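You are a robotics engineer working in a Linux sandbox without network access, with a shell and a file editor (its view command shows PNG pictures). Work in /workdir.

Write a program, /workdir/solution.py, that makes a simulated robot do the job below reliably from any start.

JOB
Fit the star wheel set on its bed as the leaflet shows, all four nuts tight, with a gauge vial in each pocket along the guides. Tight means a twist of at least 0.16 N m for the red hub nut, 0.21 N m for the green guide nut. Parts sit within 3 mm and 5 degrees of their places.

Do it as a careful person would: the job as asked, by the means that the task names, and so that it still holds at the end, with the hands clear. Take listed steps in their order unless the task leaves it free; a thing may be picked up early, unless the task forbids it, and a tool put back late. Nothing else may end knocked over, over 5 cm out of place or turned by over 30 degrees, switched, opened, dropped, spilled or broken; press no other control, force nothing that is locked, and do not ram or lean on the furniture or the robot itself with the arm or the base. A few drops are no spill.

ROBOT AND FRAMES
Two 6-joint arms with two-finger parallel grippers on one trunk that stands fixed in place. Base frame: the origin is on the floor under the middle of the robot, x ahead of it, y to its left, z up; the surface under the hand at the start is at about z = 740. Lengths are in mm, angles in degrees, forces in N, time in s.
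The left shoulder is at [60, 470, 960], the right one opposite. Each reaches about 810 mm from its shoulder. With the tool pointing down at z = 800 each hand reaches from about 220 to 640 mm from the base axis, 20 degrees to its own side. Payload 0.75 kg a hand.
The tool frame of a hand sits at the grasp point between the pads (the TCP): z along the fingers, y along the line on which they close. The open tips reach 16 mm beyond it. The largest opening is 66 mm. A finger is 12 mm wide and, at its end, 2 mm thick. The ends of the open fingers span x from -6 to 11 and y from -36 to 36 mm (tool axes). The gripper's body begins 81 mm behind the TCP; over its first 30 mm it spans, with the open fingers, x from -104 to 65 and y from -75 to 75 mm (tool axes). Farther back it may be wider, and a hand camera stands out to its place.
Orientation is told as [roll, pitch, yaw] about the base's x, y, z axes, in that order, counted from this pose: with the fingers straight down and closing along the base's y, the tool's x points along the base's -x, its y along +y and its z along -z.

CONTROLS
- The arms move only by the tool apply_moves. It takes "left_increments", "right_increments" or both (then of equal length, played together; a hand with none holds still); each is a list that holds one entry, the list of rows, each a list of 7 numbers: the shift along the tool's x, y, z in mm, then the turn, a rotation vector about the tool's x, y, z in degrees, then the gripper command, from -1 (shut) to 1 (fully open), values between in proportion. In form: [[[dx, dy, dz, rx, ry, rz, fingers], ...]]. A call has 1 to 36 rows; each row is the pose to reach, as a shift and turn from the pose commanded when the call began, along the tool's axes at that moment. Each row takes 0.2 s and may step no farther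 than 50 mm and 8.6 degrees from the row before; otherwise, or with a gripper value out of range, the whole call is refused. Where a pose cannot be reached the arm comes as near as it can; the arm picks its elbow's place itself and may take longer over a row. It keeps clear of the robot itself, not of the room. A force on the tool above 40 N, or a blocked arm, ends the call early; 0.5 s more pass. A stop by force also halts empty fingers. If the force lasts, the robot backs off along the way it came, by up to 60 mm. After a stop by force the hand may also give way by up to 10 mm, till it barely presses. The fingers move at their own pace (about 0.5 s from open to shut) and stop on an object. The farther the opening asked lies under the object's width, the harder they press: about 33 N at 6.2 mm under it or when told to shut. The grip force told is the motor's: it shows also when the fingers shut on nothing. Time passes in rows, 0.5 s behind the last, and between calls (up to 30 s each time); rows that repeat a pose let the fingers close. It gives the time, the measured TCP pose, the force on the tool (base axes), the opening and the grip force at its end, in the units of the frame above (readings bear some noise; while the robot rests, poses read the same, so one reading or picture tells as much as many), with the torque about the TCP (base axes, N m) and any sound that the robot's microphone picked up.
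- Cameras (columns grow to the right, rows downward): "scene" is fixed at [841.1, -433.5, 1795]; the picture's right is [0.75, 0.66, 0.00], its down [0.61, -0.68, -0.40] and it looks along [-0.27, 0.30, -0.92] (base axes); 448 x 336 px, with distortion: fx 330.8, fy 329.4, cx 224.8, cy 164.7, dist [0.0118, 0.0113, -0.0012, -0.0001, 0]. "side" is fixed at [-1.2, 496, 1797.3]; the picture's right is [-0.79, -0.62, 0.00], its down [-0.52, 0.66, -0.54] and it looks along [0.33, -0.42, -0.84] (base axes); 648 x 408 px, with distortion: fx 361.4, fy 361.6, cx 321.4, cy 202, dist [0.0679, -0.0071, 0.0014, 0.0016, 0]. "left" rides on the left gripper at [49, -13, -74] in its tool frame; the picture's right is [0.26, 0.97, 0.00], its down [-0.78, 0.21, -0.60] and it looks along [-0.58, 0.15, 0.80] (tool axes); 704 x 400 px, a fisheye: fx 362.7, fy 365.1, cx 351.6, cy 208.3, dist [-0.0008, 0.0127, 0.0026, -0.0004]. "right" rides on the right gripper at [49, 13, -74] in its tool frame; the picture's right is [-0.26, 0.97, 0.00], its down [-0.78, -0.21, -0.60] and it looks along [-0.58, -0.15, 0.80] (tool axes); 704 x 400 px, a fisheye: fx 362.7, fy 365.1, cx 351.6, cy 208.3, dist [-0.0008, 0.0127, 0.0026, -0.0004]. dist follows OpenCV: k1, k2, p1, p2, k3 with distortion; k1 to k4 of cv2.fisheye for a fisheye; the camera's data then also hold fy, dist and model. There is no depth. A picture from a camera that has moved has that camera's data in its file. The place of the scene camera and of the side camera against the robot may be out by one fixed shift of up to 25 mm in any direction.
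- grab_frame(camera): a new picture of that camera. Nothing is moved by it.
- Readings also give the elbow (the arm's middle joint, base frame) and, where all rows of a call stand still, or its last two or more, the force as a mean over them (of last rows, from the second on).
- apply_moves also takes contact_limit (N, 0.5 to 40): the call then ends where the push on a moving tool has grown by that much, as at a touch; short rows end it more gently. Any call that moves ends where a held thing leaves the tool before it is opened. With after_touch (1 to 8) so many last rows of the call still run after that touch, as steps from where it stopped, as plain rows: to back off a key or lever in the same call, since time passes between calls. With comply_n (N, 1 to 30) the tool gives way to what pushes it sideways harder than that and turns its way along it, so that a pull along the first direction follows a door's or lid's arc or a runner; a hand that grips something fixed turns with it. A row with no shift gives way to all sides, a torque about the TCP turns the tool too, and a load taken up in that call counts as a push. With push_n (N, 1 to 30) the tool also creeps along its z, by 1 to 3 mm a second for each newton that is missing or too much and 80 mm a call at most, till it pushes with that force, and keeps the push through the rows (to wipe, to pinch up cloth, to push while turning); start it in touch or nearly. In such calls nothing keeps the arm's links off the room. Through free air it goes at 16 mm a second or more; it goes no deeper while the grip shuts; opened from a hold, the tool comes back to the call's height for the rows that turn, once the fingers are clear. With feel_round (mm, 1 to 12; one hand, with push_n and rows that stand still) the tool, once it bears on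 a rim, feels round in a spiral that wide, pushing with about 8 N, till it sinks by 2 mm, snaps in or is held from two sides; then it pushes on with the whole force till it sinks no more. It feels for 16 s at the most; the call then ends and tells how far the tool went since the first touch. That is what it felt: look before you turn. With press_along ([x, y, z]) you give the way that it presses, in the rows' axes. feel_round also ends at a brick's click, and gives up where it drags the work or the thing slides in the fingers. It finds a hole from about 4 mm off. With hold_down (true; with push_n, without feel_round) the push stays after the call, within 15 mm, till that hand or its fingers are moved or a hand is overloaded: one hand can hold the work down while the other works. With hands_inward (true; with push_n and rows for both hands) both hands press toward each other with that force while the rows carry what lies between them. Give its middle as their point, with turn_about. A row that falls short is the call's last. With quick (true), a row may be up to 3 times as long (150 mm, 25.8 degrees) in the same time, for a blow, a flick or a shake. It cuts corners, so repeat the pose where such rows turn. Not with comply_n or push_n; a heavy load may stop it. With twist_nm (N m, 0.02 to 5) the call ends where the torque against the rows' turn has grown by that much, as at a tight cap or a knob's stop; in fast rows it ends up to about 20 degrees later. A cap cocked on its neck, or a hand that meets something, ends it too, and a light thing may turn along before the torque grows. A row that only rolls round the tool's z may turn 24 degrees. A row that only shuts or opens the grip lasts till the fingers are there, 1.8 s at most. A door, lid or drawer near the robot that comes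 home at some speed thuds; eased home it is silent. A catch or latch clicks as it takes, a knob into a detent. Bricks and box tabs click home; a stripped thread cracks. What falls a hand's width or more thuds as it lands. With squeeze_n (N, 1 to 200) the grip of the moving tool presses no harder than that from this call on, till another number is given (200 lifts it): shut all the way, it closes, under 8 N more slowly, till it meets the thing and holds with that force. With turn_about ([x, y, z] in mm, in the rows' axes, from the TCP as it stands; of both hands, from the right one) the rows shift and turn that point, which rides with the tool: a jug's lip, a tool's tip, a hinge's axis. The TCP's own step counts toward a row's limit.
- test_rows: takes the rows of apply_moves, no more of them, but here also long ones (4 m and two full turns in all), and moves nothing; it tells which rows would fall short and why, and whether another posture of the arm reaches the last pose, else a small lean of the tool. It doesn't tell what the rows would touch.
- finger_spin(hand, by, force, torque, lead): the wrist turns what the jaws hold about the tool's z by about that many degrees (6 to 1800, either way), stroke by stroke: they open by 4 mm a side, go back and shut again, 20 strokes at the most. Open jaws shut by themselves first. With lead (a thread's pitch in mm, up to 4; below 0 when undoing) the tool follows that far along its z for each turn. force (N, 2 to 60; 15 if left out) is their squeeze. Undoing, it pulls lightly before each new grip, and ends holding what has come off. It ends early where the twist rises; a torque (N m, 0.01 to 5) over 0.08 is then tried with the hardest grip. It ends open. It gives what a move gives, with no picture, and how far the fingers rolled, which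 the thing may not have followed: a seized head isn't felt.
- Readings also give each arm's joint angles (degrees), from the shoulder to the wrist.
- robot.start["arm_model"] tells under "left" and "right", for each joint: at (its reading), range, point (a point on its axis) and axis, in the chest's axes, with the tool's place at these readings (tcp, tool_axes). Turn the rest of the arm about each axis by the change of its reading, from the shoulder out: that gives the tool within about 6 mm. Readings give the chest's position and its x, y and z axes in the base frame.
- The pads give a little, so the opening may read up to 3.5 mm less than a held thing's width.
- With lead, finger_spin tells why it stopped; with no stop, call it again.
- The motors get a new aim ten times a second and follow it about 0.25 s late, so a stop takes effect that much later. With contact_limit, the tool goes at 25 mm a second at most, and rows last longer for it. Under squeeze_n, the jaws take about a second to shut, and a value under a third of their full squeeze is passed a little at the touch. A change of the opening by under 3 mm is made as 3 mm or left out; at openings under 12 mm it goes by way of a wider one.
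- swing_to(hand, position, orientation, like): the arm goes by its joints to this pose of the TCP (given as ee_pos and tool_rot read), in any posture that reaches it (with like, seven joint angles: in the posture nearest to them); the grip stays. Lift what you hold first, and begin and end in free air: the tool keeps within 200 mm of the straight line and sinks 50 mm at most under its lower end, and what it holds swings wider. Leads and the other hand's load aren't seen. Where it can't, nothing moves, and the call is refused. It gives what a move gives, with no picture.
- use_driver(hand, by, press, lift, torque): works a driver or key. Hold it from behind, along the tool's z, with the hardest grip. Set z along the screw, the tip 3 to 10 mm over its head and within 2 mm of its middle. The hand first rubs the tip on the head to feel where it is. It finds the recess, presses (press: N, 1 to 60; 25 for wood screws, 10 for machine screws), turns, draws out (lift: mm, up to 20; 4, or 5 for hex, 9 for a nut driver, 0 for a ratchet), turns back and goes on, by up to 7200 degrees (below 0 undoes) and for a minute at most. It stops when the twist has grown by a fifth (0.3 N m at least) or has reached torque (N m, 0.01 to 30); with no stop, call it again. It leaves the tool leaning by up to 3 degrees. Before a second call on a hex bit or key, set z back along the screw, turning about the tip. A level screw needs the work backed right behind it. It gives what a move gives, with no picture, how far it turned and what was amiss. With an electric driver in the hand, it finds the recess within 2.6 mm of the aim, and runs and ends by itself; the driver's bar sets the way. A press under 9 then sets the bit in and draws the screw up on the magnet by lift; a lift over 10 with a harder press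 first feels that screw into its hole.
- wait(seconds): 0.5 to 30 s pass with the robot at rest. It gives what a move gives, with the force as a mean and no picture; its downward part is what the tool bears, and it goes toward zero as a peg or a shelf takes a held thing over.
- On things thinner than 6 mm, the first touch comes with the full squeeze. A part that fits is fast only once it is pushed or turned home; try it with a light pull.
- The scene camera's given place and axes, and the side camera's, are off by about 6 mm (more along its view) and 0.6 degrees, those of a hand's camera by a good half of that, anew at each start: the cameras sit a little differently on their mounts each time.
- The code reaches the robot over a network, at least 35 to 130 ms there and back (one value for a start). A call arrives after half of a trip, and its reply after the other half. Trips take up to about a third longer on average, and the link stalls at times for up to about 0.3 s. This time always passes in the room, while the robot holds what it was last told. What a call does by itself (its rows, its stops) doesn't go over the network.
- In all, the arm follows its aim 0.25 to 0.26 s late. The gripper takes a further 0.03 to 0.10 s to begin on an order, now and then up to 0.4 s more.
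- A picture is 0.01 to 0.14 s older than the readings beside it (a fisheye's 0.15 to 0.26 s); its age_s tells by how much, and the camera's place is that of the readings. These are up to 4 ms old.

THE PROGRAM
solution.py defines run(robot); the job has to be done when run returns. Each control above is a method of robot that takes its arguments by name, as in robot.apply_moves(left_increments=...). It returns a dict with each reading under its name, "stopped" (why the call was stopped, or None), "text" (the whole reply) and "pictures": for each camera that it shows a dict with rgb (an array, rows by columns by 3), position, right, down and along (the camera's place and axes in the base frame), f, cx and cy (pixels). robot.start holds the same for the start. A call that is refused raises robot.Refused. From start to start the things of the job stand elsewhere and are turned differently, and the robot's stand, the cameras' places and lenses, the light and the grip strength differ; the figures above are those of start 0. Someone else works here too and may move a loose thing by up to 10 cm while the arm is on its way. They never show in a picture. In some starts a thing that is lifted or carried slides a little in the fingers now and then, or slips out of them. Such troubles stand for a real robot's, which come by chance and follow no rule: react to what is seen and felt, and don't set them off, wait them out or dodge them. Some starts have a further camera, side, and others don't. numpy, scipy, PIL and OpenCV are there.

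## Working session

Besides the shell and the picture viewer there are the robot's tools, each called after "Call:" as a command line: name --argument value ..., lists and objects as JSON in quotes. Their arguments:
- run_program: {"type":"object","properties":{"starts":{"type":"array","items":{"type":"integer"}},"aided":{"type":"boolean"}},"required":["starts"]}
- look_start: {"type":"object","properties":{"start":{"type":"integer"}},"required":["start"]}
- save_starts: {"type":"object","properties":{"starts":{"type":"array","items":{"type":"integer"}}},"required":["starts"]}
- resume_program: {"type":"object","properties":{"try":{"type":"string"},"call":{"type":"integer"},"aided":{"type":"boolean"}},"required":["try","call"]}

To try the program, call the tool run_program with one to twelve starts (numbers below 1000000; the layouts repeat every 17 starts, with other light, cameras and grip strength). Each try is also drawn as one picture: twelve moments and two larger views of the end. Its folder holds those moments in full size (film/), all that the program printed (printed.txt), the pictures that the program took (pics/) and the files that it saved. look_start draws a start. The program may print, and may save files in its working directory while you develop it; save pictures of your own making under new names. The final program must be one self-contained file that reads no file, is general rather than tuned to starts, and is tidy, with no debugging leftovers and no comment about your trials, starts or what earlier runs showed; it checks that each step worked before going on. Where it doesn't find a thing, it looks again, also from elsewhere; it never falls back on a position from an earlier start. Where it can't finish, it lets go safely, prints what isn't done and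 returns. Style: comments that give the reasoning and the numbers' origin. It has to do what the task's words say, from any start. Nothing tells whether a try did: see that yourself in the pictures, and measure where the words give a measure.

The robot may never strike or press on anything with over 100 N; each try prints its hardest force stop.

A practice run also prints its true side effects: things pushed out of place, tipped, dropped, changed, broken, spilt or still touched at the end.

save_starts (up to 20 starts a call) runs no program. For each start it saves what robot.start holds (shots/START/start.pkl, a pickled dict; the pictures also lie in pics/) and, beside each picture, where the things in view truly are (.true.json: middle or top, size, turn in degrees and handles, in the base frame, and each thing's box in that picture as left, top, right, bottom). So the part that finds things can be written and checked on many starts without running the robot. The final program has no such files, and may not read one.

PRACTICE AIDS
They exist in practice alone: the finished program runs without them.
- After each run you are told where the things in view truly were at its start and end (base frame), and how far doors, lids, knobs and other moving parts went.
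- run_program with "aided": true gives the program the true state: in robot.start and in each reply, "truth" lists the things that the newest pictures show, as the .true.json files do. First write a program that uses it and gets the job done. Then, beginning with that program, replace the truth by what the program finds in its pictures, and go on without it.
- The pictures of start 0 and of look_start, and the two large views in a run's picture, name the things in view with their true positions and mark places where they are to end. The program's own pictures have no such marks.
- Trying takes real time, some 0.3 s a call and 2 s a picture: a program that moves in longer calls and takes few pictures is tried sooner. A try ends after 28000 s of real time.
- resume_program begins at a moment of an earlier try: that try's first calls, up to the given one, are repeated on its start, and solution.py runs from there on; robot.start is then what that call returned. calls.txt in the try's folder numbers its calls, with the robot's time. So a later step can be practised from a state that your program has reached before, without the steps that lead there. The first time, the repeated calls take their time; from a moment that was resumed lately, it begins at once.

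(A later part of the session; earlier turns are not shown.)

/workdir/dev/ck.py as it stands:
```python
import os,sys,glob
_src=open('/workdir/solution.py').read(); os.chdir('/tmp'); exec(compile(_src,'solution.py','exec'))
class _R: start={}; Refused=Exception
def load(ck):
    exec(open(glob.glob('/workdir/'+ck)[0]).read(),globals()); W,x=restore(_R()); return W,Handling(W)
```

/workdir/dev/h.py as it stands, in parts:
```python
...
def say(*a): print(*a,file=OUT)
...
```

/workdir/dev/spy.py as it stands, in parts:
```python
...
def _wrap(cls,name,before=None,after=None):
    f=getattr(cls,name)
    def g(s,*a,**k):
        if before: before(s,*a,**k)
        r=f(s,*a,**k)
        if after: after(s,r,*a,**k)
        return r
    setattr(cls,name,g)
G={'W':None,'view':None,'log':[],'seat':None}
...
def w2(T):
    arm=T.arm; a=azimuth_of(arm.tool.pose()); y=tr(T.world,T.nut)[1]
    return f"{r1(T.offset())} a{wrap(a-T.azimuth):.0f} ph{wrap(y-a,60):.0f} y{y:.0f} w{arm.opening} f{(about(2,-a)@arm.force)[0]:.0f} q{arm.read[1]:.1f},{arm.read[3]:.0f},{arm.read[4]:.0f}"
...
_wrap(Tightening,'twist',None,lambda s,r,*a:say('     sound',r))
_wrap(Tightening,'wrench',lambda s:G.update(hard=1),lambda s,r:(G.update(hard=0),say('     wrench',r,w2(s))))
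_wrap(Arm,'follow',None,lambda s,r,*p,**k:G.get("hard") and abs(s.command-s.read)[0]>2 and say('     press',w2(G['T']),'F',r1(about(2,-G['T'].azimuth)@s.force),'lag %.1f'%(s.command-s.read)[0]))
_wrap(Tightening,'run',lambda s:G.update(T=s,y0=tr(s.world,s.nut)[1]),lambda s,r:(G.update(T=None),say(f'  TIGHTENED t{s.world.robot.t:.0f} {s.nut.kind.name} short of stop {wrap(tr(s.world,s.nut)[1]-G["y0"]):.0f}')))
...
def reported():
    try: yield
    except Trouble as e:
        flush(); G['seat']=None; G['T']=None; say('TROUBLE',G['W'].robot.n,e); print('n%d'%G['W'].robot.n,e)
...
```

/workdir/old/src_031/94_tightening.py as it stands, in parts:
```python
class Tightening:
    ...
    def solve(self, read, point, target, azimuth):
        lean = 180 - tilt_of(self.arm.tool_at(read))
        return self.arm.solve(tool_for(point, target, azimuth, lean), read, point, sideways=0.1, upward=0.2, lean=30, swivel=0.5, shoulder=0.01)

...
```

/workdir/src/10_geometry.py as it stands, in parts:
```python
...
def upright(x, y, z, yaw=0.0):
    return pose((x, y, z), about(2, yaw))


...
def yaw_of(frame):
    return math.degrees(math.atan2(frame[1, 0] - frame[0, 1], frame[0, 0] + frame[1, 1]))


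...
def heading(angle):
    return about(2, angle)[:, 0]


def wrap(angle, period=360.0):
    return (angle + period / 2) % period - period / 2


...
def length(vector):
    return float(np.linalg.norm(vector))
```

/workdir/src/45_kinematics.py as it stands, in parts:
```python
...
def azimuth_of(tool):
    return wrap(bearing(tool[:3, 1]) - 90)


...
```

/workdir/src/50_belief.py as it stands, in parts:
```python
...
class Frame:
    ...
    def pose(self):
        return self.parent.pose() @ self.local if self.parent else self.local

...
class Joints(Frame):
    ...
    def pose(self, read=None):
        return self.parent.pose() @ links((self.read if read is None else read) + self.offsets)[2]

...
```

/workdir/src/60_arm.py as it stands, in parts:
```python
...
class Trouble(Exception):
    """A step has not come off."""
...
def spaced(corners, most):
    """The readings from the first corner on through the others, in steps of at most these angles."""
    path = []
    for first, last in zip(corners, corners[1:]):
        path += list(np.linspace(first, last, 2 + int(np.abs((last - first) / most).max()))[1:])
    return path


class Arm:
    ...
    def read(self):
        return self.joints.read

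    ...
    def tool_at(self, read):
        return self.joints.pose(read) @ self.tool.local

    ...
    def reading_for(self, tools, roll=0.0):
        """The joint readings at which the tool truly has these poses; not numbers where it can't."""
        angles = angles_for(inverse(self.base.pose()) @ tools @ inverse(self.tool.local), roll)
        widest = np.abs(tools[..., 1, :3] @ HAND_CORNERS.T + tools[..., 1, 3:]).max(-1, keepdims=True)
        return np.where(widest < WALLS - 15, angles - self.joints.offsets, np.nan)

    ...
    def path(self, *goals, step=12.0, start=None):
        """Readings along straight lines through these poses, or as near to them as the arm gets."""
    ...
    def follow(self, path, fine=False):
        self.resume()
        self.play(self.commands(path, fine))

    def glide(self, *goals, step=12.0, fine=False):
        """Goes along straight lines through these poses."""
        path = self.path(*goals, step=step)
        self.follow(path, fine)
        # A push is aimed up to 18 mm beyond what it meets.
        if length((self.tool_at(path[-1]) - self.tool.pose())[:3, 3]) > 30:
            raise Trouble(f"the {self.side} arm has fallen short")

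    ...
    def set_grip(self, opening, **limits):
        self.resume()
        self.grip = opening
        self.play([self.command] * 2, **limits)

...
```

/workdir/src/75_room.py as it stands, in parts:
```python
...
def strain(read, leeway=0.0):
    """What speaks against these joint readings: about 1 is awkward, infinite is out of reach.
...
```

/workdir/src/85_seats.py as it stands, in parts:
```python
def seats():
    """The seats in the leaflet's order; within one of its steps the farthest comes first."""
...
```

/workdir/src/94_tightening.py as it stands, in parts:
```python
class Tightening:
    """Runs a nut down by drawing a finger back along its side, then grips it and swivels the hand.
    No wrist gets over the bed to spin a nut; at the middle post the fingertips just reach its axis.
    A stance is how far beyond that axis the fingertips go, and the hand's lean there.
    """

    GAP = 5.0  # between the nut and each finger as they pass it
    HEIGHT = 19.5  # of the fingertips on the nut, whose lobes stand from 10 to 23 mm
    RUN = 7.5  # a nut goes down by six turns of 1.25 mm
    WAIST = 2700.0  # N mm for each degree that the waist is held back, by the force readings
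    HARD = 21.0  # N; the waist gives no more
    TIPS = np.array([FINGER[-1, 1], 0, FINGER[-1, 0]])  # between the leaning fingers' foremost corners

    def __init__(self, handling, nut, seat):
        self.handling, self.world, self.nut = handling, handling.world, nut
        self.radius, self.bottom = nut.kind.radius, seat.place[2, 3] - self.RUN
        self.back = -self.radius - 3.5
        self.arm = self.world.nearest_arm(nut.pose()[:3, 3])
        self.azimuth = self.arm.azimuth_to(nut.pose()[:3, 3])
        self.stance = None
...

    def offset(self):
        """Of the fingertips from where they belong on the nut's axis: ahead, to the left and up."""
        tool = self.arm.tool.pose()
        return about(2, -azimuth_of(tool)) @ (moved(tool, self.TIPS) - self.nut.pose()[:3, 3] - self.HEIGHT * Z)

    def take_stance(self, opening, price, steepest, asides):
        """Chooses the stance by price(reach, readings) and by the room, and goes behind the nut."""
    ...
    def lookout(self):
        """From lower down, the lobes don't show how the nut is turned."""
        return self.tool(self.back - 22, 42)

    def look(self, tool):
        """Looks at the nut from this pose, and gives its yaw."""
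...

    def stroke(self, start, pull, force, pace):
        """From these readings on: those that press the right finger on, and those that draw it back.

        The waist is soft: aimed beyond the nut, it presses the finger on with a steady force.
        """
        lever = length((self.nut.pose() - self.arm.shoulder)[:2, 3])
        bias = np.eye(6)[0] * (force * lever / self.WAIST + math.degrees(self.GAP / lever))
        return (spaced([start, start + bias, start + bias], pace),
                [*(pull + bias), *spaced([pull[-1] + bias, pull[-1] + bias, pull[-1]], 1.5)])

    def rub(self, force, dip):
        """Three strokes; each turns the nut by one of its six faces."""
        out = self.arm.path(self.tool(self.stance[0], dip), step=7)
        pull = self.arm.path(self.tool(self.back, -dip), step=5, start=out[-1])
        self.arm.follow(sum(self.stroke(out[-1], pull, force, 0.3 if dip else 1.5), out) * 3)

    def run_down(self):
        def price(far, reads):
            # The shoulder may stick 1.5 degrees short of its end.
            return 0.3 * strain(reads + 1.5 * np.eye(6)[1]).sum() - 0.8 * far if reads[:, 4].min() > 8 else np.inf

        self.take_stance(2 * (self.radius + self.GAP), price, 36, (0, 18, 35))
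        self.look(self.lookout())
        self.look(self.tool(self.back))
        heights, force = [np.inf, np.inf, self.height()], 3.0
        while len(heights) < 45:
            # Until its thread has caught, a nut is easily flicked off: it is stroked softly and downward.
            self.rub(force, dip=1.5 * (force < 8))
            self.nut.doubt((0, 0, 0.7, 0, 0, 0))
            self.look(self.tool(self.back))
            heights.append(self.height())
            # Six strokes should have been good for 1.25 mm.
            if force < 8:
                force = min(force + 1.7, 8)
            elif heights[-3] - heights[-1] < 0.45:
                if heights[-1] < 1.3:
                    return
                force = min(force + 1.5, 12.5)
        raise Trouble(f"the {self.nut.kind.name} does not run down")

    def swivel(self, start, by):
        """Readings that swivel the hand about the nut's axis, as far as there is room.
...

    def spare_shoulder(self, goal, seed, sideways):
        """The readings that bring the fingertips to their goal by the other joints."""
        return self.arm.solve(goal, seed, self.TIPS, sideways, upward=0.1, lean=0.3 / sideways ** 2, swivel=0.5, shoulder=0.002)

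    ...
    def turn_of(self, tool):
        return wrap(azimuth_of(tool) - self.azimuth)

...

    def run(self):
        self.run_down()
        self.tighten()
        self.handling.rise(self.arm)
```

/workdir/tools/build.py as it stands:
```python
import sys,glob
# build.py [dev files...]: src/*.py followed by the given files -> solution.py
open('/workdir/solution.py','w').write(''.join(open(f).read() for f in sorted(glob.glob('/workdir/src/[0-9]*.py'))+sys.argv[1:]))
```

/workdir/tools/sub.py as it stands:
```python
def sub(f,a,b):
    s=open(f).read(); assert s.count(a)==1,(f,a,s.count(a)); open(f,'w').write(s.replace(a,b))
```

```bash
cd /workdir; grep "shut\|end \[\|LADDER\|TIGHT\|TROUBLE\|checkpoint" runs/051_start129/out.txt | cut -c1-110
```

```text
TIGHT n572 green nut left stance (-3, 62) [-34.5 67.9 40.9 2.1 9.4 -1.6] (803.0, -97.0)
checkpoint down 659
TIGHT n660 green nut left stance (1, 61) [-34.5 70.0 37.3 1.1 11.8 -0.6] (796.0, -101.0)
     shut [1.9 0.5 1.6] a2 ph-9 y-101 w25.9 f-13 q70.2,14,11
     end [2.5 0.1 1.7] a-6 ph-2 y-102 w24.8 f-5 q70.4,-44,10
LADDER 1 off -5.0
     shut [1.3 0.8 0.5] a2 ph-10 y-102 w25.9 f-12 q70.1,16,11
     end [1.6 0.5 0.6] a-5 ph-2 y-102 w24.8 f-2 q70.2,-37,10
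LADDER 1 off -5.0
     shut [1.5 0.7 0.4] a2 ph-10 y-102 w25.9 f-28 q70.3,13,12
     end [1.6 0.1 0.5] a-7 ph-2 y-103 w24.8 f-1 q70.4,-41,11
LADDER 1 off -6.0
TIGHT n691 green nut left stance (-1, 58) [-34.5 70.3 34.9 1.2 16.8 -0.7] (796.0, -103.0)
     shut [-0.7 0.9 0.2] a2 ph-11 y-103 w25.5 f-12 q70.4,11,16
     end [-0.4 0.3 0.1] a-9 ph-2 y-105 w24.8 f4 q70.5,-43,15
LADDER -1 off -8.0
     shut [-1.2 1.1 -1.0] a3 ph-13 y-105 w25.5 f-10 q70.5,11,17
     end [-1.1 0.6 -1.2] a-9 ph-3 y-106 w24.8 f6 q70.5,-41,15
LADDER -1 off -9.0
     shut [-1.2 0.9 0.1] a2 ph-14 y-106 w25.9 f-11 q70.4,10,17
     end [-1.0 0.4 -0.4] a-9 ph-4 y-107 w24.8 f3 q70.4,-45,15
LADDER -1 off -10.0
TIGHT n726 green nut left stance (-3, 57) [-34.5 70.0 34.8 1.2 18.3 -0.7] (796.0, -107.0)
     shut [-1.8 1.2 1.0] a4 ph-16 y-107 w25.9 f-6 q70.4,14,18
     end [-1.5 0.3 0.6] a-9 ph-3 y-107 w24.8 f-0 q70.4,-38,17
LADDER -3 off -10.0
     shut [-2.2 1.4 0.2] a4 ph-16 y-107 w25.5 f-8 q70.2,14,18
     end [-1.7 0.5 -0.1] a-9 ph-4 y-107 w24.8 f-2 q70.3,-40,16
LADDER -3 off -10.0
     shut [-2.8 1.4 -1.7] a3 ph-16 y-107 w25.2 f-13 q70.2,14,17
     end [-2.1 0.7 -2.1] a-9 ph-4 y-107 w24.4 f3 q70.4,-40,16
LADDER -3 off -10.0
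TIGHT n758 green nut left stance (-5, 55) [-34.5 70.3 33.1 1.0 21.7 -0.5] (796.0, -107.0)
     shut [-5.7 0.7 -1.7] a8 ph-21 y-107 w21.5 f-15 q70.4,25,21
     end [-7.1 -0.2 -2.1] a-10 ph-13 y-117 w20.4 f-17 q70.0,-32,21
LADDER -5 off -20.0
     shut [-5.7 0.4 -2.4] a7 ph-30 y-117 w21.5 f-16 q70.3,25,21
     end [-7.4 -0.2 -2.8] a-10 ph-15 y-119 w18.9 f-28 q69.8,-31,20
LADDER -5 off -22.0
     shut [-6.0 0.5 -1.7] a8 ph28 y-119 w21.1 f-8 q70.3,25,21
     end [-7.6 -0.2 -2.7] a-10 ph-16 y-120 w18.5 f-32 q70.0,-31,21
LADDER -5 off -23.0
     shut [-5.0 0.1 0.3] a8 ph27 y-120 w22.6 f-6 q70.4,25,21
     end [-7.0 -0.0 -1.3] a-10 ph-16 y-121 w19.2 f-29 q70.0,-34,21
LADDER -5 off -24.0
TIGHT n808 green nut left stance (-7, 55) [-34.5 69.4 34.9 1.1 20.8 -0.5] (796.0, -121.0)
     shut [-7.2 0.6 0.3] a7 ph26 y-121 w19.6 f-18 q69.7,23,22
     end [-8.9 -0.8 -1.2] a-10 ph-16 y-121 w17.0 f-34 q69.5,-32,22
LADDER -7 off -24.0
     shut [-6.7 0.4 -0.8] a8 ph26 y-121 w20.0 f-15 q69.7,27,20
TROUBLE 831 the left arm was stopped: stopped in row 12 (left hand): the force on the tool passed its limit at
TIGHT n837 green nut left stance (-3, 61) [-34.5 68.7 40.0 1.8 10.4 -1.3] (796.0, -122.0)
checkpoint down 864
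TIGHT n865 green nut left stance (1, 61) [-34.4 70.3 36.6 0.8 12.4 -0.2] (796.0, -122.0)
     shut [0.9 0.5 1.2] a2 ph-29 y-122 w28.1 f-11 q69.9,11,11
     end [1.8 0.5 1.2] a-6 ph-22 y-122 w27.8 f1 q70.2,-42,10
LADDER 1 off 0.0
     shut [0.6 0.5 1.2] a2 ph-30 y-122 w28.1 f-10 q69.8,13,11
     end [0.6 0.7 0.3] a-6 ph-21 y-122 w27.0 f-6 q69.9,-46,10
LADDER 1 off 0.0
     shut [-1.1 0.4 -2.9] a3 ph30 y-122 w26.6 f-8 q69.7,17,11
     end [-1.7 1.0 -4.0] a-4 ph-24 y-122 w25.2 f-26 q69.7,-25,10
LADDER 1 off 0.0
TIGHT n897 green nut left stance (-1, 58) [-34.5 70.3 34.8 0.9 17.0 -0.3] (796.0, -122.0)
     shut [-0.9 0.2 -0.5] a2 ph-30 y-122 w26.6 f-7 q70.4,10,16
     end [-2.4 1.1 -1.2] a-10 ph-20 y-124 w24.4 f-31 q70.3,-48,16
LADDER -1 off -2.0
     shut [-2.0 0.3 -2.0] a3 ph28 y-124 w25.5 f-9 q70.3,12,16
     end [-3.6 0.7 -2.7] a-10 ph-20 y-124 w22.9 f-32 q70.1,-46,16
LADDER -1 off -2.0
     shut [-2.0 0.3 -1.9] a3 ph28 y-124 w25.5 f-10 q70.4,12,17
     end [-3.4 0.5 -2.8] a-9 ph-21 y-125 w22.9 f-31 q70.2,-43,16
LADDER -1 off -3.0
TIGHT n934 green nut left stance (-3, 57) [-34.5 70.1 34.6 1.0 18.4 -0.4] (796.0, -125.0)
     shut [-2.5 -0.1 0.0] a4 ph26 y-125 w25.2 f-10 q70.3,14,18
     end [-4.2 0.5 -1.2] a-10 ph-21 y-125 w22.6 f-35 q70.1,-42,17
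LADDER -3 off -3.0
     shut [-2.5 0.1 1.3] a3 ph26 y-125 w25.5 f-17 q70.1,13,18
     end [-3.7 0.5 -0.1] a-10 ph-21 y-125 w22.9 f-32 q70.1,-41,17
LADDER -3 off -3.0
     shut [-2.2 0.0 1.6] a3 ph26 y-125 w25.5 f-20 q70.3,13,18
     end [-3.8 0.8 0.8] a-10 ph-22 y-126 w22.9 f-35 q70.1,-40,18
LADDER -3 off -4.0
TIGHT n966 green nut left stance (-5, 56) [-34.5 69.7 34.7 0.9 19.7 -0.3] (796.0, -126.0)
     shut [-5.6 0.4 -2.3] a5 ph23 y-126 w21.8 f-16 q70.1,18,20
     end [-6.9 -0.1 -3.5] a-10 ph-21 y-126 w19.2 f-29 q70.0,-36,20
LADDER -5 off -4.0
     shut [-4.7 0.1 -2.4] a5 ph23 y-126 w22.6 f-8 q70.4,18,20
     end [-5.7 0.3 -3.9] a-10 ph-22 y-126 w20.4 f-33 q70.5,-35,20
LADDER -5 off -4.0
     shut [-4.6 0.1 0.9] a5 ph23 y-126 w23.3 f-18 q70.4,17,21
     end [-5.7 0.1 -0.7] a-10 ph-22 y-127 w20.7 f-31 q70.4,-34,21
LADDER -5 off -5.0
     shut [-4.9 0.2 -1.5] a5 ph22 y-127 w22.6 f-15 q70.2,19,20
     end [-6.7 0.0 -2.7] a-10 ph-22 y-127 w19.6 f-26 q70.0,-37,20
LADDER -5 off -5.0
TIGHT n1016 green nut left stance (-7, 55) [-34.5 69.5 34.7 0.9 21.0 -0.3] (796.0, -127.0)
     shut [-7.1 0.6 -1.8] a7 ph20 y-127 w20.0 f-8 q69.5,27,20
     end [-8.4 -0.2 -3.2] a-10 ph-23 y-127 w17.0 f-29 q69.4,-34,19
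LADDER -7 off -5.0
     shut [-6.1 0.6 0.8] a8 ph20 y-127 w21.5 f-7 q69.9,27,21
TROUBLE 1034 the left arm was stopped: stopped in row 8 (left hand): the force on the tool passed its limit at
TIGHT n1040 green nut left stance (-3, 61) [-34.5 68.7 40.0 1.8 10.4 -1.3] (796.0, -127.0)
checkpoint down 1067
TIGHT n1068 green nut left stance (1, 62) [-34.4 70.1 37.7 1.1 10.6 -0.6] (796.0, -127.0)
     shut [1.4 0.3 0.4] a2 ph25 y-127 w28.1 f-2 q70.0,16,9
     end [1.8 0.2 0.1] a-5 ph-28 y-127 w28.5 f0 q70.1,-42,8
LADDER 1 off 0.0
     shut [1.3 0.5 1.4] a2 ph25 y-127 w28.1 f-9 q69.8,14,10
     end [1.8 0.2 1.7] a-5 ph-29 y-128 w28.1 f1 q69.9,-41,9
LADDER 1 off -1.0
     shut [1.0 0.4 1.4] a2 ph25 y-128 w28.1 f-9 q69.7,12,10
     end [1.7 0.1 1.4] a-5 ph-29 y-128 w28.5 f4 q69.9,-42,8
LADDER 1 off -1.0
TIGHT n1100 green nut left stance (-1, 59) [-34.5 70.0 36.1 0.9 15.1 -0.3] (796.0, -128.0)
     shut [0.1 -0.1 1.2] a2 ph24 y-128 w27.4 f-17 q70.3,9,15
     end [-1.1 0.6 -0.3] a-9 ph-25 y-128 w25.9 f-22 q70.2,-48,14
LADDER -1 off -1.0
     shut [-0.2 0.1 1.4] a2 ph24 y-128 w27.4 f-18 q70.2,11,15
     end [-1.0 0.4 0.4] a-9 ph-26 y-129 w25.9 f-30 q70.1,-50,14
LADDER -1 off -2.0
     shut [-1.5 -0.1 -1.4] a2 ph23 y-129 w26.6 f-2 q70.1,11,14
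     end [-2.2 0.3 -3.0] a-8 ph-27 y-129 w24.4 f-24 q70.0,-45,13
LADDER -1 off -2.0
TIGHT n1132 green nut left stance (-3, 57) [-34.5 70.2 34.6 1.0 18.4 -0.4] (796.0, -129.0)
     shut [-2.4 -0.3 -0.1] a3 ph22 y-129 w25.9 f-2 q70.3,13,18
     end [-3.8 0.5 -1.7] a-10 ph-24 y-129 w22.9 f-25 q70.1,-48,17
LADDER -3 off -2.0
     shut [-3.3 -0.4 -0.3] a3 ph22 y-129 w24.8 f-9 q70.3,14,19
     end [-4.8 0.3 -1.2] a-10 ph-25 y-130 w21.5 f-30 q70.1,-40,18
LADDER -3 off -3.0
     shut [-3.2 -0.1 -1.9] a3 ph21 y-130 w24.8 f-4 q70.3,14,18
     end [-4.6 0.2 -3.3] a-10 ph-26 y-130 w21.8 f-24 q70.1,-41,17
LADDER -3 off -3.0
TIGHT n1167 green nut left stance (-5, 56) [-34.5 69.8 34.7 0.8 19.6 -0.3] (796.0, -130.0)
     shut [-4.9 -0.1 -0.7] a6 ph19 y-130 w22.9 f-18 q70.3,20,20
     end [-6.4 0.4 -1.9] a-10 ph-25 y-130 w20.0 f-24 q70.0,-37,20
LADDER -5 off -3.0
     shut [-5.6 0.1 -0.8] a5 ph19 y-130 w22.2 f-13 q69.9,20,20
     end [-7.2 -0.0 -1.8] a-10 ph-26 y-130 w19.2 f-29 q69.6,-35,19
LADDER -5 off -3.0
     shut [-4.0 -0.2 1.3] a5 ph20 y-130 w24.1 f-8 q70.2,17,20
     end [-5.8 0.0 -0.3] a-10 ph-25 y-130 w20.7 f-26 q70.0,-37,20
LADDER -5 off -3.0
     shut [-2.7 -0.5 1.9] a5 ph20 y-130 w25.9 f-7 q70.3,17,19
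     end [-4.5 0.3 1.2] a-10 ph-25 y-130 w22.6 f-35 q70.0,-40,19
LADDER -5 off -3.0
TIGHT n1215 green nut left stance (-7, 55) [-34.5 69.5 34.6 0.8 21.0 -0.3] (796.0, -130.0)
     shut [-5.7 0.3 -0.3] a7 ph17 y-130 w21.8 f-10 q69.8,26,20
     end [-7.6 0.0 -1.6] a-10 ph-25 y-130 w18.5 f-27 q69.6,-37,20
LADDER -7 off -3.0
     shut [-7.9 0.9 -2.7] a7 ph17 y-130 w19.2 f-8 q69.6,25,21
     end [-9.1 0.1 -3.7] a-9 ph-26 y-130 w16.6 f-26 q69.5,-30,20
LADDER -7 off -3.0
     shut [-7.3 0.7 -1.3] a7 ph17 y-130 w20.4 f-9 q69.7,26,21
     end [-9.0 0.1 -2.5] a-10 ph-25 y-130 w16.6 f-31 q69.6,-33,21
LADDER -7 off -3.0
TIGHT n1251 green nut left stance (-3, 57) [-34.5 70.2 34.5 0.9 18.4 -0.4] (796.0, -130.0)
     shut [-3.1 -0.3 -1.2] a3 ph21 y-130 w24.4 f-10 q70.3,14,18
     end [-4.7 0.3 -2.5] a-10 ph-25 y-130 w21.8 f-25 q70.1,-44,17
LADDER -3 off -4.0
     shut [-2.6 -0.6 -0.8] a3 ph20 y-131 w25.9 f-8 q70.5,14,18
     end [-3.9 0.4 -2.4] a-11 ph-26 y-131 w22.9 f-20 q70.3,-45,17
LADDER -3 off -4.0
  TIGHTENED t1927 green nut short of stop -4
checkpoint s9 1275
```

```bash
cd /workdir; cp src/94_tightening.py old/94_tightening_050.py; cat > /tmp/e.py <<'EOF'
from sub import sub
f='src/94_tightening.py'
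s=open(f).read()
a=s.index('    def stroke(self'); b=s.index('    def run_down(self')
s=s[:a]+'''    def rub(self, force, dip):
        """Three strokes of the right finger; each turns the nut by one of its six faces.

        The waist is soft: aimed beyond the nut, it presses the finger on with a steady force.
        """
        out = self.arm.path(self.tool(self.stance[0], dip), step=7)
        pull = np.array(self.arm.path(self.tool(self.back, -dip), step=5, start=out[-1]))
        lever = length((self.nut.pose() - self.arm.shoulder)[:2, 3])
        bias = np.eye(6)[0] * (force * lever / self.WAIST + math.degrees(self.GAP / lever))
        press = spaced([out[-1], out[-1] + bias, out[-1] + bias], 0.3 if dip else 1.5)
        release = spaced([pull[-1] + bias, pull[-1] + bias, pull[-1]], 1.5)
        self.arm.follow([*out, *press, *(pull + bias), *release] * 3)

'''+s[b:]
a=s.index('    def spare_shoulder(self'); b=s.index('    def run(self)')
s=s[:a]+'''    def turn_of(self, read):
        return wrap(azimuth_of(self.arm.tool_at(read)) - self.azimuth)

    def stand_for_twist(self, depth):
        """Takes a stance no deeper than this; gives its readings and the ends of the swivel from there."""
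        def price(far, reads):
            # The wrist's bend gives the swivel its range.
            return (0.1 * strain(reads).sum() - 0.3 * min(reads[0, 4], 36) - 0.15 * far - 1.2 * min(far, 1)
                    if reads[:, 4].min() > 8 and far <= depth else np.inf)

        self.take_stance(2 * self.radius + 5, price, 28, (0,))
        straight = self.arm.reading_for(self.tool(self.stance[0]))
        return straight, *(self.turn_of(self.swivel(straight, by)[-1]) for by in (-30, 28))

    def embrace(self, goal):
        """Puts the open fingers on both sides of the nut; if the shoulder sticks, by the other joints."""
        arm = self.arm
        arm.glide(self.tool(self.back), step=8)
        arm.glide(goal, step=5)
        for _ in range(4):
            ahead, _, up = self.offset() - self.offset(goal)
            if abs(up) < 1.5 and (abs(ahead) < 0.9 or self.stance[0] > 2):
                break
            arm.follow([arm.solve(goal, arm.read, self.TIPS, sideways=0.2, upward=0.2, lean=3, swivel=0.5, shoulder=0.002)], fine=True)

    def twist(self, start, flat):
        """Grips the nut from these readings and swivels the hand; gives what that is worth as a proof."""
        arm, opening, proof = self.arm, self.arm.grip, 0
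        self.embrace(arm.tool_at(start))
        ahead, _, up = self.offset()
        if ahead > -9 and abs(up) < 3:
            # The full squeeze on a green nut, and as much twist on the red one.
            arm.set_grip(0, squeeze_n=450 / self.radius)
            first = self.turn_of(arm.read)
            if arm.opening > self.nut.kind.width - 7:
                with reported():  # with the joints' friction, a fingertip's push may read as 40 N
                    arm.follow(self.swivel(arm.read, -26))
            last, narrowed = self.turn_of(arm.read), self.nut.kind.width - arm.opening
            # The hand has to turn by some degrees before the pads' give is taken up.
            if first - last > 5.5:
                by_pads = narrowed < 1.2 and flat - first < 24 and flat - last > 6.5
                by_tip = 1.2 <= narrowed < 10 and 28 < flat - last < 56
                proof = by_pads / 2 + by_tip / 4
            self.nut.local = self.nut.local @ upright(0, 0, 0, (last - first) / 2)
            arm.set_grip(opening)
        arm.glide(self.tool(self.back), step=6)
        return proof

    def tighten(self):
        """Turns the nut on until it withstands two twists by the pads, or four by a fingertip.

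        The pads lie flat on it when they point 30 degrees off a lobe.  Swivelled a little past
        that they give over 0.4 N m, since the nut cannot lag without parting them; short of it
        they slip.  Where the hand cannot swivel so far, it grips shallowly instead, with the left
        fingertip behind a lobe.  That pushes with some 25 N at 12 mm from the axis.
        """
        self.stand_for_twist(9)
        mark, proof = self.look(self.lookout()), 0
        for _ in range(40):
            straight, least, most = self.stand_for_twist(9)
            lowest = max(least + 8, most - 45)
            flat = lowest + (yaw_of(self.nut.pose()) - 30 - self.azimuth - lowest) % 60
            if flat > most + 21:
                straight, least, most = self.stand_for_twist(np.clip(-1 - self.radius * heading(flat - 30)[1], -7, -2))
            proof += self.twist(self.swivel(straight, min(max(flat - 3, least + 16), most))[-1], flat)
            yaw = self.look(self.lookout())
            # A sighting may be off by 2 degrees, and even a tight nut creeps a little.
            if abs(wrap(yaw - mark, 60)) > 2 + 2 * proof:
                mark, proof = yaw, 0
            if proof >= 1:
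                return
        raise Trouble(f"the {self.nut.kind.name} does not get tight")

'''+s[b:]
open(f,'w').write(s)
sub(f,'''    HARD = 21.0  # N; the waist gives no more
''','')
sub(f,'''    def offset(self):
        """Of the fingertips from where they belong on the nut's axis: ahead, to the left and up."""
        tool = self.arm.tool.pose()
''','''    def offset(self, tool=None):
        """Of the fingertips from where they belong on the nut's axis: ahead, to the left and up."""
        tool = self.arm.tool.pose() if tool is None else tool
''')
sub('dev/spy.py','''_wrap(Tightening,'wrench',lambda s:G.update(hard=1),lambda s,r:(G.update(hard=0),say('     wrench',r,w2(s))))
''','')
EOF
PYTHONPATH=tools python /tmp/e.py; python tools/build.py dev/h.py; cat > /tmp/rg.py <<'EOF'
exec(open('/workdir/dev/ck.py').read())
import time
for s in sys.argv[1:]:
    k=8
    W,H=load(f'runs/{s}/ck_on{k}_*')
    seat=seats()[k]; nut=[t for t in W.things if t.seat and t.seat.name==seat.name][0]
    nut.local=nut.local@pose((0,0,-7.3))
    T=Tightening(H,nut,seat); H.travel=lambda *a:None; H.clear_for=lambda a:None; T.arm.set_grip=lambda o:setattr(T.arm,'opening',o)
    out=[]; t=time.process_time()
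    for d in (9,-2,-4,-6,-7):
        st,a,b=T.stand_for_twist(d); out.append(f'{T.stance} [{a:.0f},{b:.0f}]')
    print(s,*out,'%.1f s'%(time.process_time()-t))
EOF
for s in "044_start103 050_start119" "050_start120 050_start121" "050_start123 050_start126" "050_start129 050_start130"; do python /tmp/rg.py $s & done; wait
```

```text
050_start123 (-1, 62) [-4,3] (-2, 61) [-6,2] (-4, 59) [-8,2] (-6, 57) [-11,3] (-7, 56) [-11,5] 1.3 s
050_start126 (-3, 62) [-4,2] (-3, 62) [-4,2] (-4, 61) [-6,2] (-6, 59) [-8,2] (-7, 58) [-9,3] 1.3 s
050_start120 (-2, 63) [-4,2] (-2, 63) [-4,2] (-4, 60) [-8,2] (-6, 58) [-10,2] (-7, 58) [-10,3] 1.3 s
050_start121 (1, 56) [-11,6] (-2, 54) [-11,10] (-4, 53) [-11,11] (-6, 53) [-11,11] (-7, 53) [-11,10] 1.6 s
050_start129 (1, 62) [-5,2] (-2, 59) [-9,3] (-4, 57) [-9,3] (-6, 56) [-10,5] (-7, 55) [-10,7] 1.4 s
050_start130 (1, 59) [-9,3] (-2, 56) [-13,5] (-4, 55) [-13,7] (-6, 54) [-13,9] (-7, 54) [-13,9] 1.6 s
044_start103 (-4, 60) [-6,2] (-4, 60) [-6,2] (-4, 60) [-6,2] (-6, 58) [-8,2] (-7, 57) [-9,3] 1.3 s
050_start119 (1, 57) [-11,4] (-2, 55) [-13,8] (-4, 53) [-13,12] (-6, 53) [-13,11] (-7, 53) [-12,11] 1.7 s
```

```bash
cd /workdir; sed -n '/^TAKE n14/,/TROUBLE 199/p' runs/050_start125/out.txt | cut -c1-260 | head -60; ls runs/050_start125 | head -40; sed -n 100,213p src/91_survey.py
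```

```text
TAKE n140 t217 guide cost 3.1 p2.5 l T0 g38 (671,268) L38 a-21 h0 c0.5 q[60, 59, -36, 32] -> l T0 g38 (617,26) L38 a1 h0 c0.0 q[63, 46, -3, 34]
   look 145 guide 0.80 n591 x4 [-1.4 0.2 -0.2 0.2 0.0 0.5]
   look 148 guide 0.74 n610 x3 [0.5 0.2 0.2 0.1 0.2 -0.4]
  STOP 153 stopped in row 11 (left hand): the held thing left the tool; the commanded pose is now the measured one
TROUBLE 153 the left arm was stopped: stopped in row 11 (left hand): the held thing left the tool; the commanded pose is now the measured one
   look 161 LOSE guide | bed 0.64 n545 x0 [0.4 -0.1 0.0 -0.0 0.0 0.1] | NEW guide [645.5 296.9] -14 T0 mid [645.5 296.9 745.3] ([681.0, 292.0, 749.0], [737.0, 762.0], -103.0, 4)
   look 164 bed 0.65 n460 x0 [0.0 -0.2 -0.2 -0.0 0.0 0.0] | guide 0.68 n563 x8 [-1.8 -0.2 4.0 -0.1 0.2 0.0] | guide 0.56 n423 x2 [0.6 -0.8 1.8 -0.0 -0.0 1.1] | guide 0.59 n463 x6 [-0.2 -1.2 2.8 -0.0 -0.0 6.7] | guide 0.59 n494 x6 [-0.7 -1.2 3.3 -0.0 0.0 5.1] |
TAKE n164 t249 guide cost 3.0 p2.5 l T0 g38 (645,297) L38 a-34 h0 c0.4 q[60, 58, -44, 41] -> l T0 g38 (618,26) L38 a1 h0 c0.0 q[63, 46, -3, 35]
   look 169 guide 0.40 n533 x5 [-0.9 1.8 -1.0 0.3 -0.1 -0.1] | guide 0.41 n545 x3 [-1.2 2.1 -1.0 0.2 -0.2 1.9] | LOSE guide
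TROUBLE 169 the guide is not where it was
   look 176 bed 0.68 n535 x0 [0.4 -0.3 -0.1 -0.0 -0.1 0.1] | guide 0.85 n379 x1 [-0.6 0.5 0.6 0.0 -0.1 -0.1] | NEW guide [645.1 296.7] -14 T0 mid [645.1 296.7 745.2] ([681.0, 292.0, 749.0], [737.0, 762.0], -103.0, 4)
   look 179 bed 0.67 n474 x0 [-0.3 -0.5 -0.2 0.0 0.0 -0.0] | guide 0.69 n562 x7 [-1.4 -0.2 3.7 -0.1 0.2 0.0] | guide 0.58 n420 x2 [0.6 -0.7 1.6 -0.0 -0.0 2.2] | guide 0.59 n454 x3 [0.1 -0.9 2.1 -0.0 -0.0 3.8] | guide 0.60 n473 x3 [-0.4 -1.0 2.7 -0.0 0.0 -0.4] 
TAKE n179 t272 guide cost 3.9 p2.8 l T0 g44 (645,297) L44 a-35 h0 c1.1 q[59, 63, -58, 38] -> l T0 g44 (618,26) L44 a1 h0 c0.0 q[60, 55, -2, 22]
   look 184 guide 0.42 n538 x12 [0.4 1.9 -2.1 0.4 -0.5 -0.1] | guide 0.42 n541 x10 [0.4 1.9 -2.2 0.3 -0.4 -1.4] | LOSE guide
TROUBLE 184 the guide is not where it was
   look 191 bed 0.66 n533 x0 [0.4 -0.3 -0.5 0.0 -0.1 0.1] | guide 0.85 n386 x0 [-0.6 0.1 0.3 0.0 -0.1 0.0] | NEW guide [645.2 296.5] -14 T0 mid [645.2 296.5 745.2] ([681.0, 292.0, 749.0], [737.0, 762.0], -103.0, 4)
   look 194 bed 0.67 n484 x0 [0.2 -0.3 -0.3 0.0 -0.0 0.0] | guide 0.68 n564 x7 [-1.1 0.2 3.6 -0.1 0.2 0.0] | guide 0.55 n423 x1 [0.8 -0.6 1.3 -0.0 -0.0 1.8] | guide 0.58 n448 x2 [0.1 -1.0 2.1 -0.0 -0.0 1.4] | guide 0.58 n476 x3 [-0.4 -1.0 2.6 -0.0 0.0 0.8] | g
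TAKE n194 t295 guide cost 5.5 p2.9 l T0 g44 (646,297) L44 a-34 h0 c2.4 q[59, 63, -58, 37] -> l T0 g44 (618,26) L44 a1 h0 c0.3 q[60, 55, -2, 22]
   look 199 guide 0.42 n542 x12 [0.1 1.6 -2.2 0.4 -0.4 -0.3] | guide 0.44 n571 x26 [-4.0 -5.4 3.1 -0.8 0.6 -0.6] | LOSE guide
TROUBLE 199 the guide is not where it was
calls.txt
ck_s0_85.txt
ck_s1_136.txt
film
film.png
fits.pkl
moves.pkl
out.txt
pics
printed.txt
s0004.jpg
s0007.jpg
s0010.jpg
s0013.jpg
s0016.jpg
s0019.jpg
s0023.jpg
s0026.jpg
s0029.jpg
s0032.jpg
s0035.jpg
s0038.jpg
s0041.jpg
s0044.jpg
s0047.jpg
s0050.jpg
s0053.jpg
s0056.jpg
s0059.jpg
s0063.jpg
s0066.jpg
s0069.jpg
s0072.jpg
s0075.jpg
s0078.jpg
s0081.jpg
s0084.jpg
s0089.jpg
s0094.jpg
s0097.jpg
                self.handling.face(arm, np.array([x, y, TABLE]), 300, 0)
                view = arm.look()
                places = Overhead(view, arm.camera.pose()).places(bed.kind, TABLE + PLATE)[:6]
                if places:
                    # The plate alone fits either way round, with half of the contour; with the posts it is 0.7.
                    places += [place @ upright(sum(PLATE_ENDS), 0, 0, 180) for place in places]
                    world.enter(bed, None, places[0], (20, 20, 0.5, 0.05, 0.05, 5))
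                    if (world.observe(arm, view, bed, 0.6, [inverse(places[0]) @ place for place in places])
                            and all(self.calibrate(each) for each in world.arms)):
                        return
                    world.lose(bed)
        raise Trouble("the bed is not found")

    def has_room(self, thing, place):
        """Whether a thing could have this place without being inside another."""
        return (self.world.clutter(thing).distance(moved(place, thing.shape.edges[::9, :3]), table=False) < 0).mean() < 0.1

    def confirm(self, arm, view, part):
        """Keeps a part that was entered on a guess only if the picture bears it out."""
        world = self.world
        # Shadows and the like get up to 0.45 of a contour on to edges, parts 0.7 or more.  But a
        # piece of a contour doesn't tell whether its part stands or lies.
        if not (world.observe_turned(arm, view, part, 0.6) and self.has_room(part, part.pose())
                and (shown(arm, view, part) > 0.9 or not self.may_tumble(part))):
            world.lose(part)

    def may_tumble(self, part):
        """All parts stand at first; later one may have slipped from the fingers."""
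        return self.world.area is not None and part.kind.name in ("vial", "red nut", "green nut", "spacer")

    def spot_fallen(self, arm, view, part, ray):
        """Enters a part that lies on a ray of sight in whatever way, on the table or on something else."""
        world, kind = self.world, part.kind
        room = world.clutter().distance(ray)
        room = room[:np.argmax(room < 0)]

        def put(axes):
            depth = -((kind.shape.edges[:, :3] - kind.height / 2 * Z) @ axes[2]).min()
            middle = ray[np.flatnonzero(room > depth - 0.5).max(initial=0)]
            world.enter(part, None, pose(middle, axes) @ pose(-kind.height / 2 * Z), (4, 4, 2, 1, 1, 8))
            return self.has_room(part, part.pose())

        def share(axes):
            found = put(axes) and world.match(arm, view, part)[0]
            return found.support.mean() + 0.04 * axes[2, 2] if found else 0

        # The red nut also comes to rest on the rim of its foot and its lobes.
        tilts = {"red nut": (46, 90, 180), "green nut": (90, 180)}.get(kind.name, (90,))
        stands = [about(2, yaw) for yaw in range(0, kind.period or 1, 20)]
        stands += [on_side(yaw, tilt) for tilt in tilts for yaw in range(0, 60 if tilt == 180 else 360, 20)]
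        put(max(stands, key=share))
        self.confirm(arm, view, part)

    def spot(self, arm, view):
        """Enters the missing parts that a picture shows."""
        world, overhead = self.world, Overhead(view, arm.camera.pose())
        for kind in KINDS.values():
            def wanted():
                return next((part for part in world.missing if part.kind is kind), None)

            for ray in overhead.blobs(kind) if wanted() and self.may_tumble(wanted()) else []:
                # Such a ray may pass through a known spacer's bore.
                known = Clutter([thing for thing in world.things if thing.kind is kind])
                if wanted() and known.distance(ray, table=False).min() > 5:
                    self.spot_fallen(arm, view, wanted(), ray)
            places = [place for place in overhead.places(kind, TABLE) if self.has_room(wanted(), place)] if wanted() else []
            for place in places[:kind.count + 3]:
                part = wanted()
                if part and self.has_room(part, place):
                    world.enter(part, None, place, (6, 6, 0.4, 0.05, 0.05, 3))
                    self.confirm(arm, view, part)

    def scan(self, arm, point, distance=230, swivel=0):
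        """Looks at a point of the table: checks on the loose parts in view, and finds missing ones."""
        world = self.world
        with reported():
            self.handling.face(arm, np.r_[point[:2], TABLE], distance, 0, swivel)
        view = arm.look()
        world.observe(arm, view, world.bed)
        for thing in sorted(world.loose(), key=lambda thing: length(thing.pose()[:2, 3] - point[:2])):
            part_shown = shown(arm, view, thing)
            if part_shown > 0.5 and length(thing.middle() - arm.camera.pose()[:3, 3]) < 400:
                thing.stir((1.5, 1.5, 0, 0, 0, 1))
                if world.observe_turned(arm, view, thing) == 0 and part_shown > 0.8:
                    world.lose(thing)
        if world.missing:
            self.spot(arm, view)

    def sweep(self, lines):
        for arm in self.world.arms[::-1]:
            for azimuth, distances in lines:
                for distance in distances:
                    if self.world.missing:
                        self.scan(arm, arm.shoulder[:3, 3] + distance * heading(azimuth * arm.sign))

    def search(self, again=False):
        """Looks for the missing parts: first around where they were last, then all over the table."""
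        world = self.world
        if set(world.missing) <= self.given_up and not again:
            return
        for thing in list(world.missing) if world.area is not None else []:
            last = thing.pose()[:3, 3]
            arm = world.nearest_arm(last)
            for ahead, swivel in ((0, 0), (-90, -30), (-90, 30), (60, 0)):
                if thing in world.missing:
                    self.scan(arm, last + ahead * heading(arm.azimuth_to(last)), 230, swivel)
        for lines in self.ROUNDS:
            self.sweep(lines)
        self.given_up = set(world.missing)

    def check_on(self, arm, part):
        """Before the hand goes down among the parts, it sees that they are where they were."""
        self.scan(arm, part.middle() - 30 * heading(arm.azimuth_to(part.middle())), 170 + 0.6 * part.kind.radius)
        self.search()
```

```bash
cd /workdir; ls runs/050_start125/pics | grep png | sed -n '38,50p' | tr '\n' ' '; cat src/70_world.py | sed -n 1,150p; sed -n 20,100p src/91_survey.py
```

```text
138_right.png 142_right.png 145_right.png 148_right.png 152_right.png 155_right.png 162_right.png 167_left.png 173_left.png 176_left.png 190_left.png 194_left.png 199_left.png 

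# ---------------------------------------------------------------------------------------------
# The things on the table, and keeping track of them.
# ---------------------------------------------------------------------------------------------

# period: the turn after which a part looks the same (0: round).  The fingers take it where it is
# width wide, with their pads at the height grip and their tips no lower than floor.
Kind = namedtuple("Kind", "name shape count height radius period width grip floor")
KINDS = {kind.name: kind for kind in (
    Kind("bed", BED, 1, SHAFT_TOP, 166, 360, 0, 0, 0),
    Kind("guide", GUIDE, 2, 10, 100, 360, 26, 0, 1.8),
    Kind("wheel", WHEEL, 2, 22, 64, 90, 44, 0, 12.3),
    Kind("vial", VIAL, 4, 62, 15, 0, 19.6, 58, 52.5),
    Kind("red nut", RED_NUT, 1, 26, 21.5, 60, 37, 18, 0),
    Kind("green nut", GREEN_NUT, 3, 26, 14.7, 60, 25, 20, 0),
    Kind("spacer", SPACER, 3, 12, 10, 0, 20, 10.5, 2.3),
    Kind("collar", COLLAR, 1, 12, 21, 0, 42, 0, 2.3))}


def unsure(kind, sigma):
    """A round part's turn about its axis can't be seen, and so isn't doubted."""
    return np.array(sigma) * [1, 1, 1, 1, 1, 1 if kind.period else 0.01]


class Thing(Frame):
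    def __init__(self, belief, kind):
        super().__init__(belief, None, pose(), np.zeros(6))
        self.kind, self.shape = kind, kind.shape
        self.seat = None  # until it is fitted
        self.source = None  # the tool's pose when it took this part from the table
        self.share = 0.0  # the most of its contour that has lain on edges since then

    def middle(self):
        return moved(self.pose(), self.shape.edges[:, :3].mean(0))

    def is_upset(self):
        return tilt_of(self.pose()) > 30

    def stir(self, sigma):
        """Adds a doubt along and about the room's axes."""
        self.doubt(sigma if self.is_upset() else unsure(self.kind, sigma), pivot=pose(axes=self.pose()[:3, :3].T))


class World:
    def __init__(self, robot):
        self.robot, self.belief = robot, Belief()
        self.arms = [Arm(robot, self.belief, side) for side in ("left", "right")]
        self.things = []  # those whose place is known
        self.missing = [Thing(self.belief, kind) for kind in KINDS.values() for _ in range(kind.count)]
        self.bed = self.missing[0]
        self.area = None  # the outline of where the set was found: there is table for sure

    def enter(self, thing, parent, place, sigma):
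        thing.put(parent, place)
        thing.stir(sigma)
        if thing in self.missing:
            self.missing.remove(thing)
            self.things.append(thing)

    def lose(self, thing):
        """The thing keeps its last place, for the search to begin at."""
        thing.put(None, thing.pose())
        thing.seat = None
        if thing in self.things:
            self.things.remove(thing)
            self.missing.append(thing)

    def nearest_arm(self, point):
        return min(self.arms, key=lambda arm: length(arm.shoulder[:2, 3] - point[:2]))

    def stack(self):
        return [self.bed] + [thing for thing in self.things if thing.seat]

    def loose(self):
        return [thing for thing in self.things if thing.parent is None and thing is not self.bed]

    def clutter(self, but=None):
        return Clutter([thing for thing in self.things if thing is not but])

    def mark_area(self):
        points = np.vstack([moved(thing.pose(), thing.shape.edges[:, :3]) for thing in self.things])
        self.area = cv2.convexHull(points[:, :2].astype(np.float32))

    def on_table(self, points):
        return all(cv2.pointPolygonTest(self.area, point, False) >= 0 for point in points[:, :2].tolist())

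    def spots(self, spacing):
        (x0, y0), (x1, y1) = self.area[:, 0].min(0), self.area[:, 0].max(0)
        return [(x, y) for x in np.arange(x0 + 20, x1, spacing) for y in np.arange(y0 + 20, y1, spacing)]

    def match(self, arm, view, thing, shape=None):
        """Fits a thing where it is believed to be.  Gives the fit, and the slopes and root to adopt it by."""
        back = inverse(arm.camera.pose())
        blockers = [(other.shape, back @ other.pose()) for other in self.things if other is not thing and shape is None]
        for hand in self.arms:
            if length((hand.tool.pose() - thing.pose())[:3, 3]) < (45 if hand is arm else 150) or thing is hand.held:
                # Outlines right beside the fingers are wanted: they tell how deep a part sits in them.
                view = view.whole if hand is arm else view
                blockers.append((Fingers(hand.opening), back @ hand.tool.pose()))
        # Blur and glare move an outline by some 0.6 pixels, so a small thing's size tells its distance badly.
        sight = inverse(back @ thing.pose())[:3, 3]
        depth = 0 * Z if shape else sight * 0.6 * length(sight) / (view.focal[0] * thing.kind.radius)
        slopes = self.belief.slopes(arm.camera, thing)
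        root = self.belief.root(slopes, depth)
        return fit(view, shape or thing.shape, back @ thing.pose(), root, blockers), slopes, root

    def observe(self, arm, view, thing, least=0.5, changes=(np.eye(4),), shape=None):
        """Corrects the belief by what a picture shows of a thing, which may have undergone one of some changes.

        Gives the share of its contour that lies on edges: 0 if under least, None if it is out of view.
        """
        start, best, share = thing.local, None, None
        for change in changes:
            thing.local = start @ change
            found, *terms = self.match(arm, view, thing, shape)
            if found:
                share = share or 0.0
                # 22 is what six standard normal numbers' squares exceed once in a thousand times.
                if found.support.mean() > max(least, share) and found.state @ found.state < 22:
                    best, share = (thing.local, found, *terms), found.support.mean()
        thing.local = best[0] if best else start
        if best:
            self.belief.adopt(*best[1:])
        return share

    def observe_anew(self, arm, view, thing, least, usual, changes, sigma, pivot=np.eye(4)):
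        """Tries some changes only if less than the usual share fits, and takes one only if it does clearly better."""
        share = self.observe(arm, view, thing, least)
        if share is None or share > usual:
            return share
        cover = self.belief.cover.copy()
        thing.doubt(sigma, pivot=pivot)
        better = self.observe(arm, view, thing, max(0.5, least, share + 0.08), changes)
        if not better:
            self.belief.cover = cover
        return better or share

    def observe_turned(self, arm, view, thing, least=0.5):
        """Tries the turns that are easily mistaken: a nut's lobes, a wheel's hole and a guide's ends show little."""
        if thing.kind.name == "guide":
            changes = [upright(0, 0, 0, yaw) for yaw in range(-60, 61, 12)]
            return self.observe_anew(arm, view, thing, least, 0.78, changes, (1, 1, 0, 0, 0, 4))
        yaws = {60: (0, 20, -20), 90: (0, 45)}.get(thing.kind.period, (0,))
        thing.doubt((0, 0, 0, 0, 0, 8 * (thing.kind.period == 60)))
        return self.observe(arm, view, thing, least, [upright(0, 0, 0, yaw) for yaw in yaws])

    def find_fingers(self, arm, view):
        """Sets the camera's mount right by the fingertips in a picture."""
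        return self.observe(arm, view, arm.tool, 0.8, shape=Fingers(arm.opening))
        line = np.arange(-400, 400, self.CELL)
        self.cells = np.stack(np.meshgrid(line, line), -1) + camera[:2, 3]
        pixels, seen = self.plane(TABLE)
        # Dividing by the table's colour takes out the camera's cast and the light's.
        balanced = view.smooth / np.median(view.at(view.smooth, pixels[seen]), 0)
        self.hue, self.saturation, self.value = cv2.split(cv2.cvtColor(balanced, cv2.COLOR_RGB2HSV))

    def plane(self, z):
        """The pixel of each cell at this height, and whether the picture shows it."""
        points = moved(inverse(self.camera), np.dstack([self.cells, np.full(self.cells.shape[:2], z)]))
        pixels = self.view.pixels(points).astype(np.float32)
        return pixels, self.view.open_at(pixels) & (np.linalg.norm(points, axis=-1) < self.REACH) & (points[..., 2] > 0)

    def paint(self, kind):
        """How much each pixel looks like a kind."""
        colour = self.LOOKS[kind.name][0]
        if colour in (1, -1):
            return colour * np.log(self.value + 0.05)
        return ((self.saturation > 0.35) & ((self.hue - colour[0]) % 360 < colour[1] - colour[0])).astype(np.float32)

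    def blobs(self, kind):
        """Points along the rays of sight through the patches of a kind's colour."""
        mask = cv2.morphologyEx((self.paint(kind) * ~self.view.blind).astype(np.uint8), cv2.MORPH_CLOSE, np.ones((3, 3)))
        _, _, sizes, middles = cv2.connectedComponentsWithStats(mask)
        # At the camera's reach a spacer covers 140 pixels.
        return [moved(self.camera, np.outer(np.arange(60, self.REACH), self.view.rays(middle)))
                for size, middle in zip(sizes[1:, cv2.CC_STAT_AREA], middles[1:]) if size > 140]

    def places(self, kind, z):
        """Where things of a kind seem to stand on the level z, the likeliest first."""
        heights = self.LOOKS[kind.name][1]
        planes, paint = [self.plane(z + height) for height in heights], self.paint(kind)
        flat = np.min([cv2.remap(paint, pixels, None, cv2.INTER_LINEAR) for pixels, _ in planes], 0)
        seen = cv2.erode(np.all([seen for _, seen in planes], 0).astype(np.uint8), np.ones((5, 5)))
        # Only the slopes' directions count, so that a faint whole outline beats a strong piece of one.
        slopes = np.gradient(cv2.GaussianBlur(flat, (0, 0), 1)) * seen
        slopes /= np.hypot(*slopes) + 0.015
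        half = math.ceil(kind.radius / self.CELL) + 4
        line = np.arange(-half, half + 1) * self.CELL
        grid = np.stack(np.meshgrid(line, line, heights[-1]), -1)[:, :, 0]
        # Turned by half a step, the rim moves by one cell and a half.
        yaws = np.arange(0, kind.period or 1, math.degrees(3 * self.CELL / kind.radius))
        scores = []
        for yaw in yaws:
            inside = np.clip(0.5 - kind.shape.distance(grid @ about(2, yaw)) / (2 * self.CELL), 0, 1)
            wanted = np.array(np.gradient(inside))
            scores.append(sum(cv2.filter2D(slope, -1, kernel) for slope, kernel in zip(slopes, wanted)) / np.hypot(*wanted).sum())
        best, turns = np.max(scores, 0), np.argmax(scores, 0)
        peaks = np.argwhere((best > 0.3) & (best == cv2.dilate(best, np.ones((11, 11)))))
        return [upright(*self.cells[i, j], z, yaws[turns[i, j]]) for i, j in sorted(peaks, key=lambda at: -best[tuple(at)])]


def shown(arm, view, thing):
    """The share of a thing that is in the picture and clear of the fingers."""
    return view.open_at(view.pixels(moved(inverse(arm.camera.pose()) @ thing.pose(), thing.shape.edges[::9, :3]))).mean()


class Survey:
    # Each round's lines of sight: their azimuths for the left arm, and the distances along them
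    # from the shoulder.  The second round looks between the lines of the first.
    ROUNDS = (((-48, (620, 490)), (-66, (500, 390)), (-42, (330,)), (-12, (310, 440, 570))),
              ((-30, (660, 540, 410, 290)), (-58, (300, 440, 570)), (2, (600, 470, 340))))

    def __init__(self, handling):
        self.handling, self.world = handling, handling.world
        self.given_up = set()

    def calibrate(self, arm):
        """Looks at the bed from several postures, which tells by how much the joints read off."""
        bed, seen = self.world.bed, 0
        for distance, lean, swivel in ((300, 0, 0), (170, 35, 0), (150, 40, -25), (150, 30, 25), (120, 45, 0)):
            with reported():
                self.handling.face(arm, moved(bed.pose(), (-15, 0, 10)), distance, lean, swivel)
                seen += bool(self.world.observe(arm, arm.look(), bed, 0.45))
        return seen >= 3

    def find_bed(self):
        world, bed = self.world, self.world.bed
        for x, y in ((600, 0), (500, 0), (550, 200), (550, -200)):
            for arm in world.arms:
                self.handling.face(arm, np.array([x, y, TABLE]), 300, 0)
```

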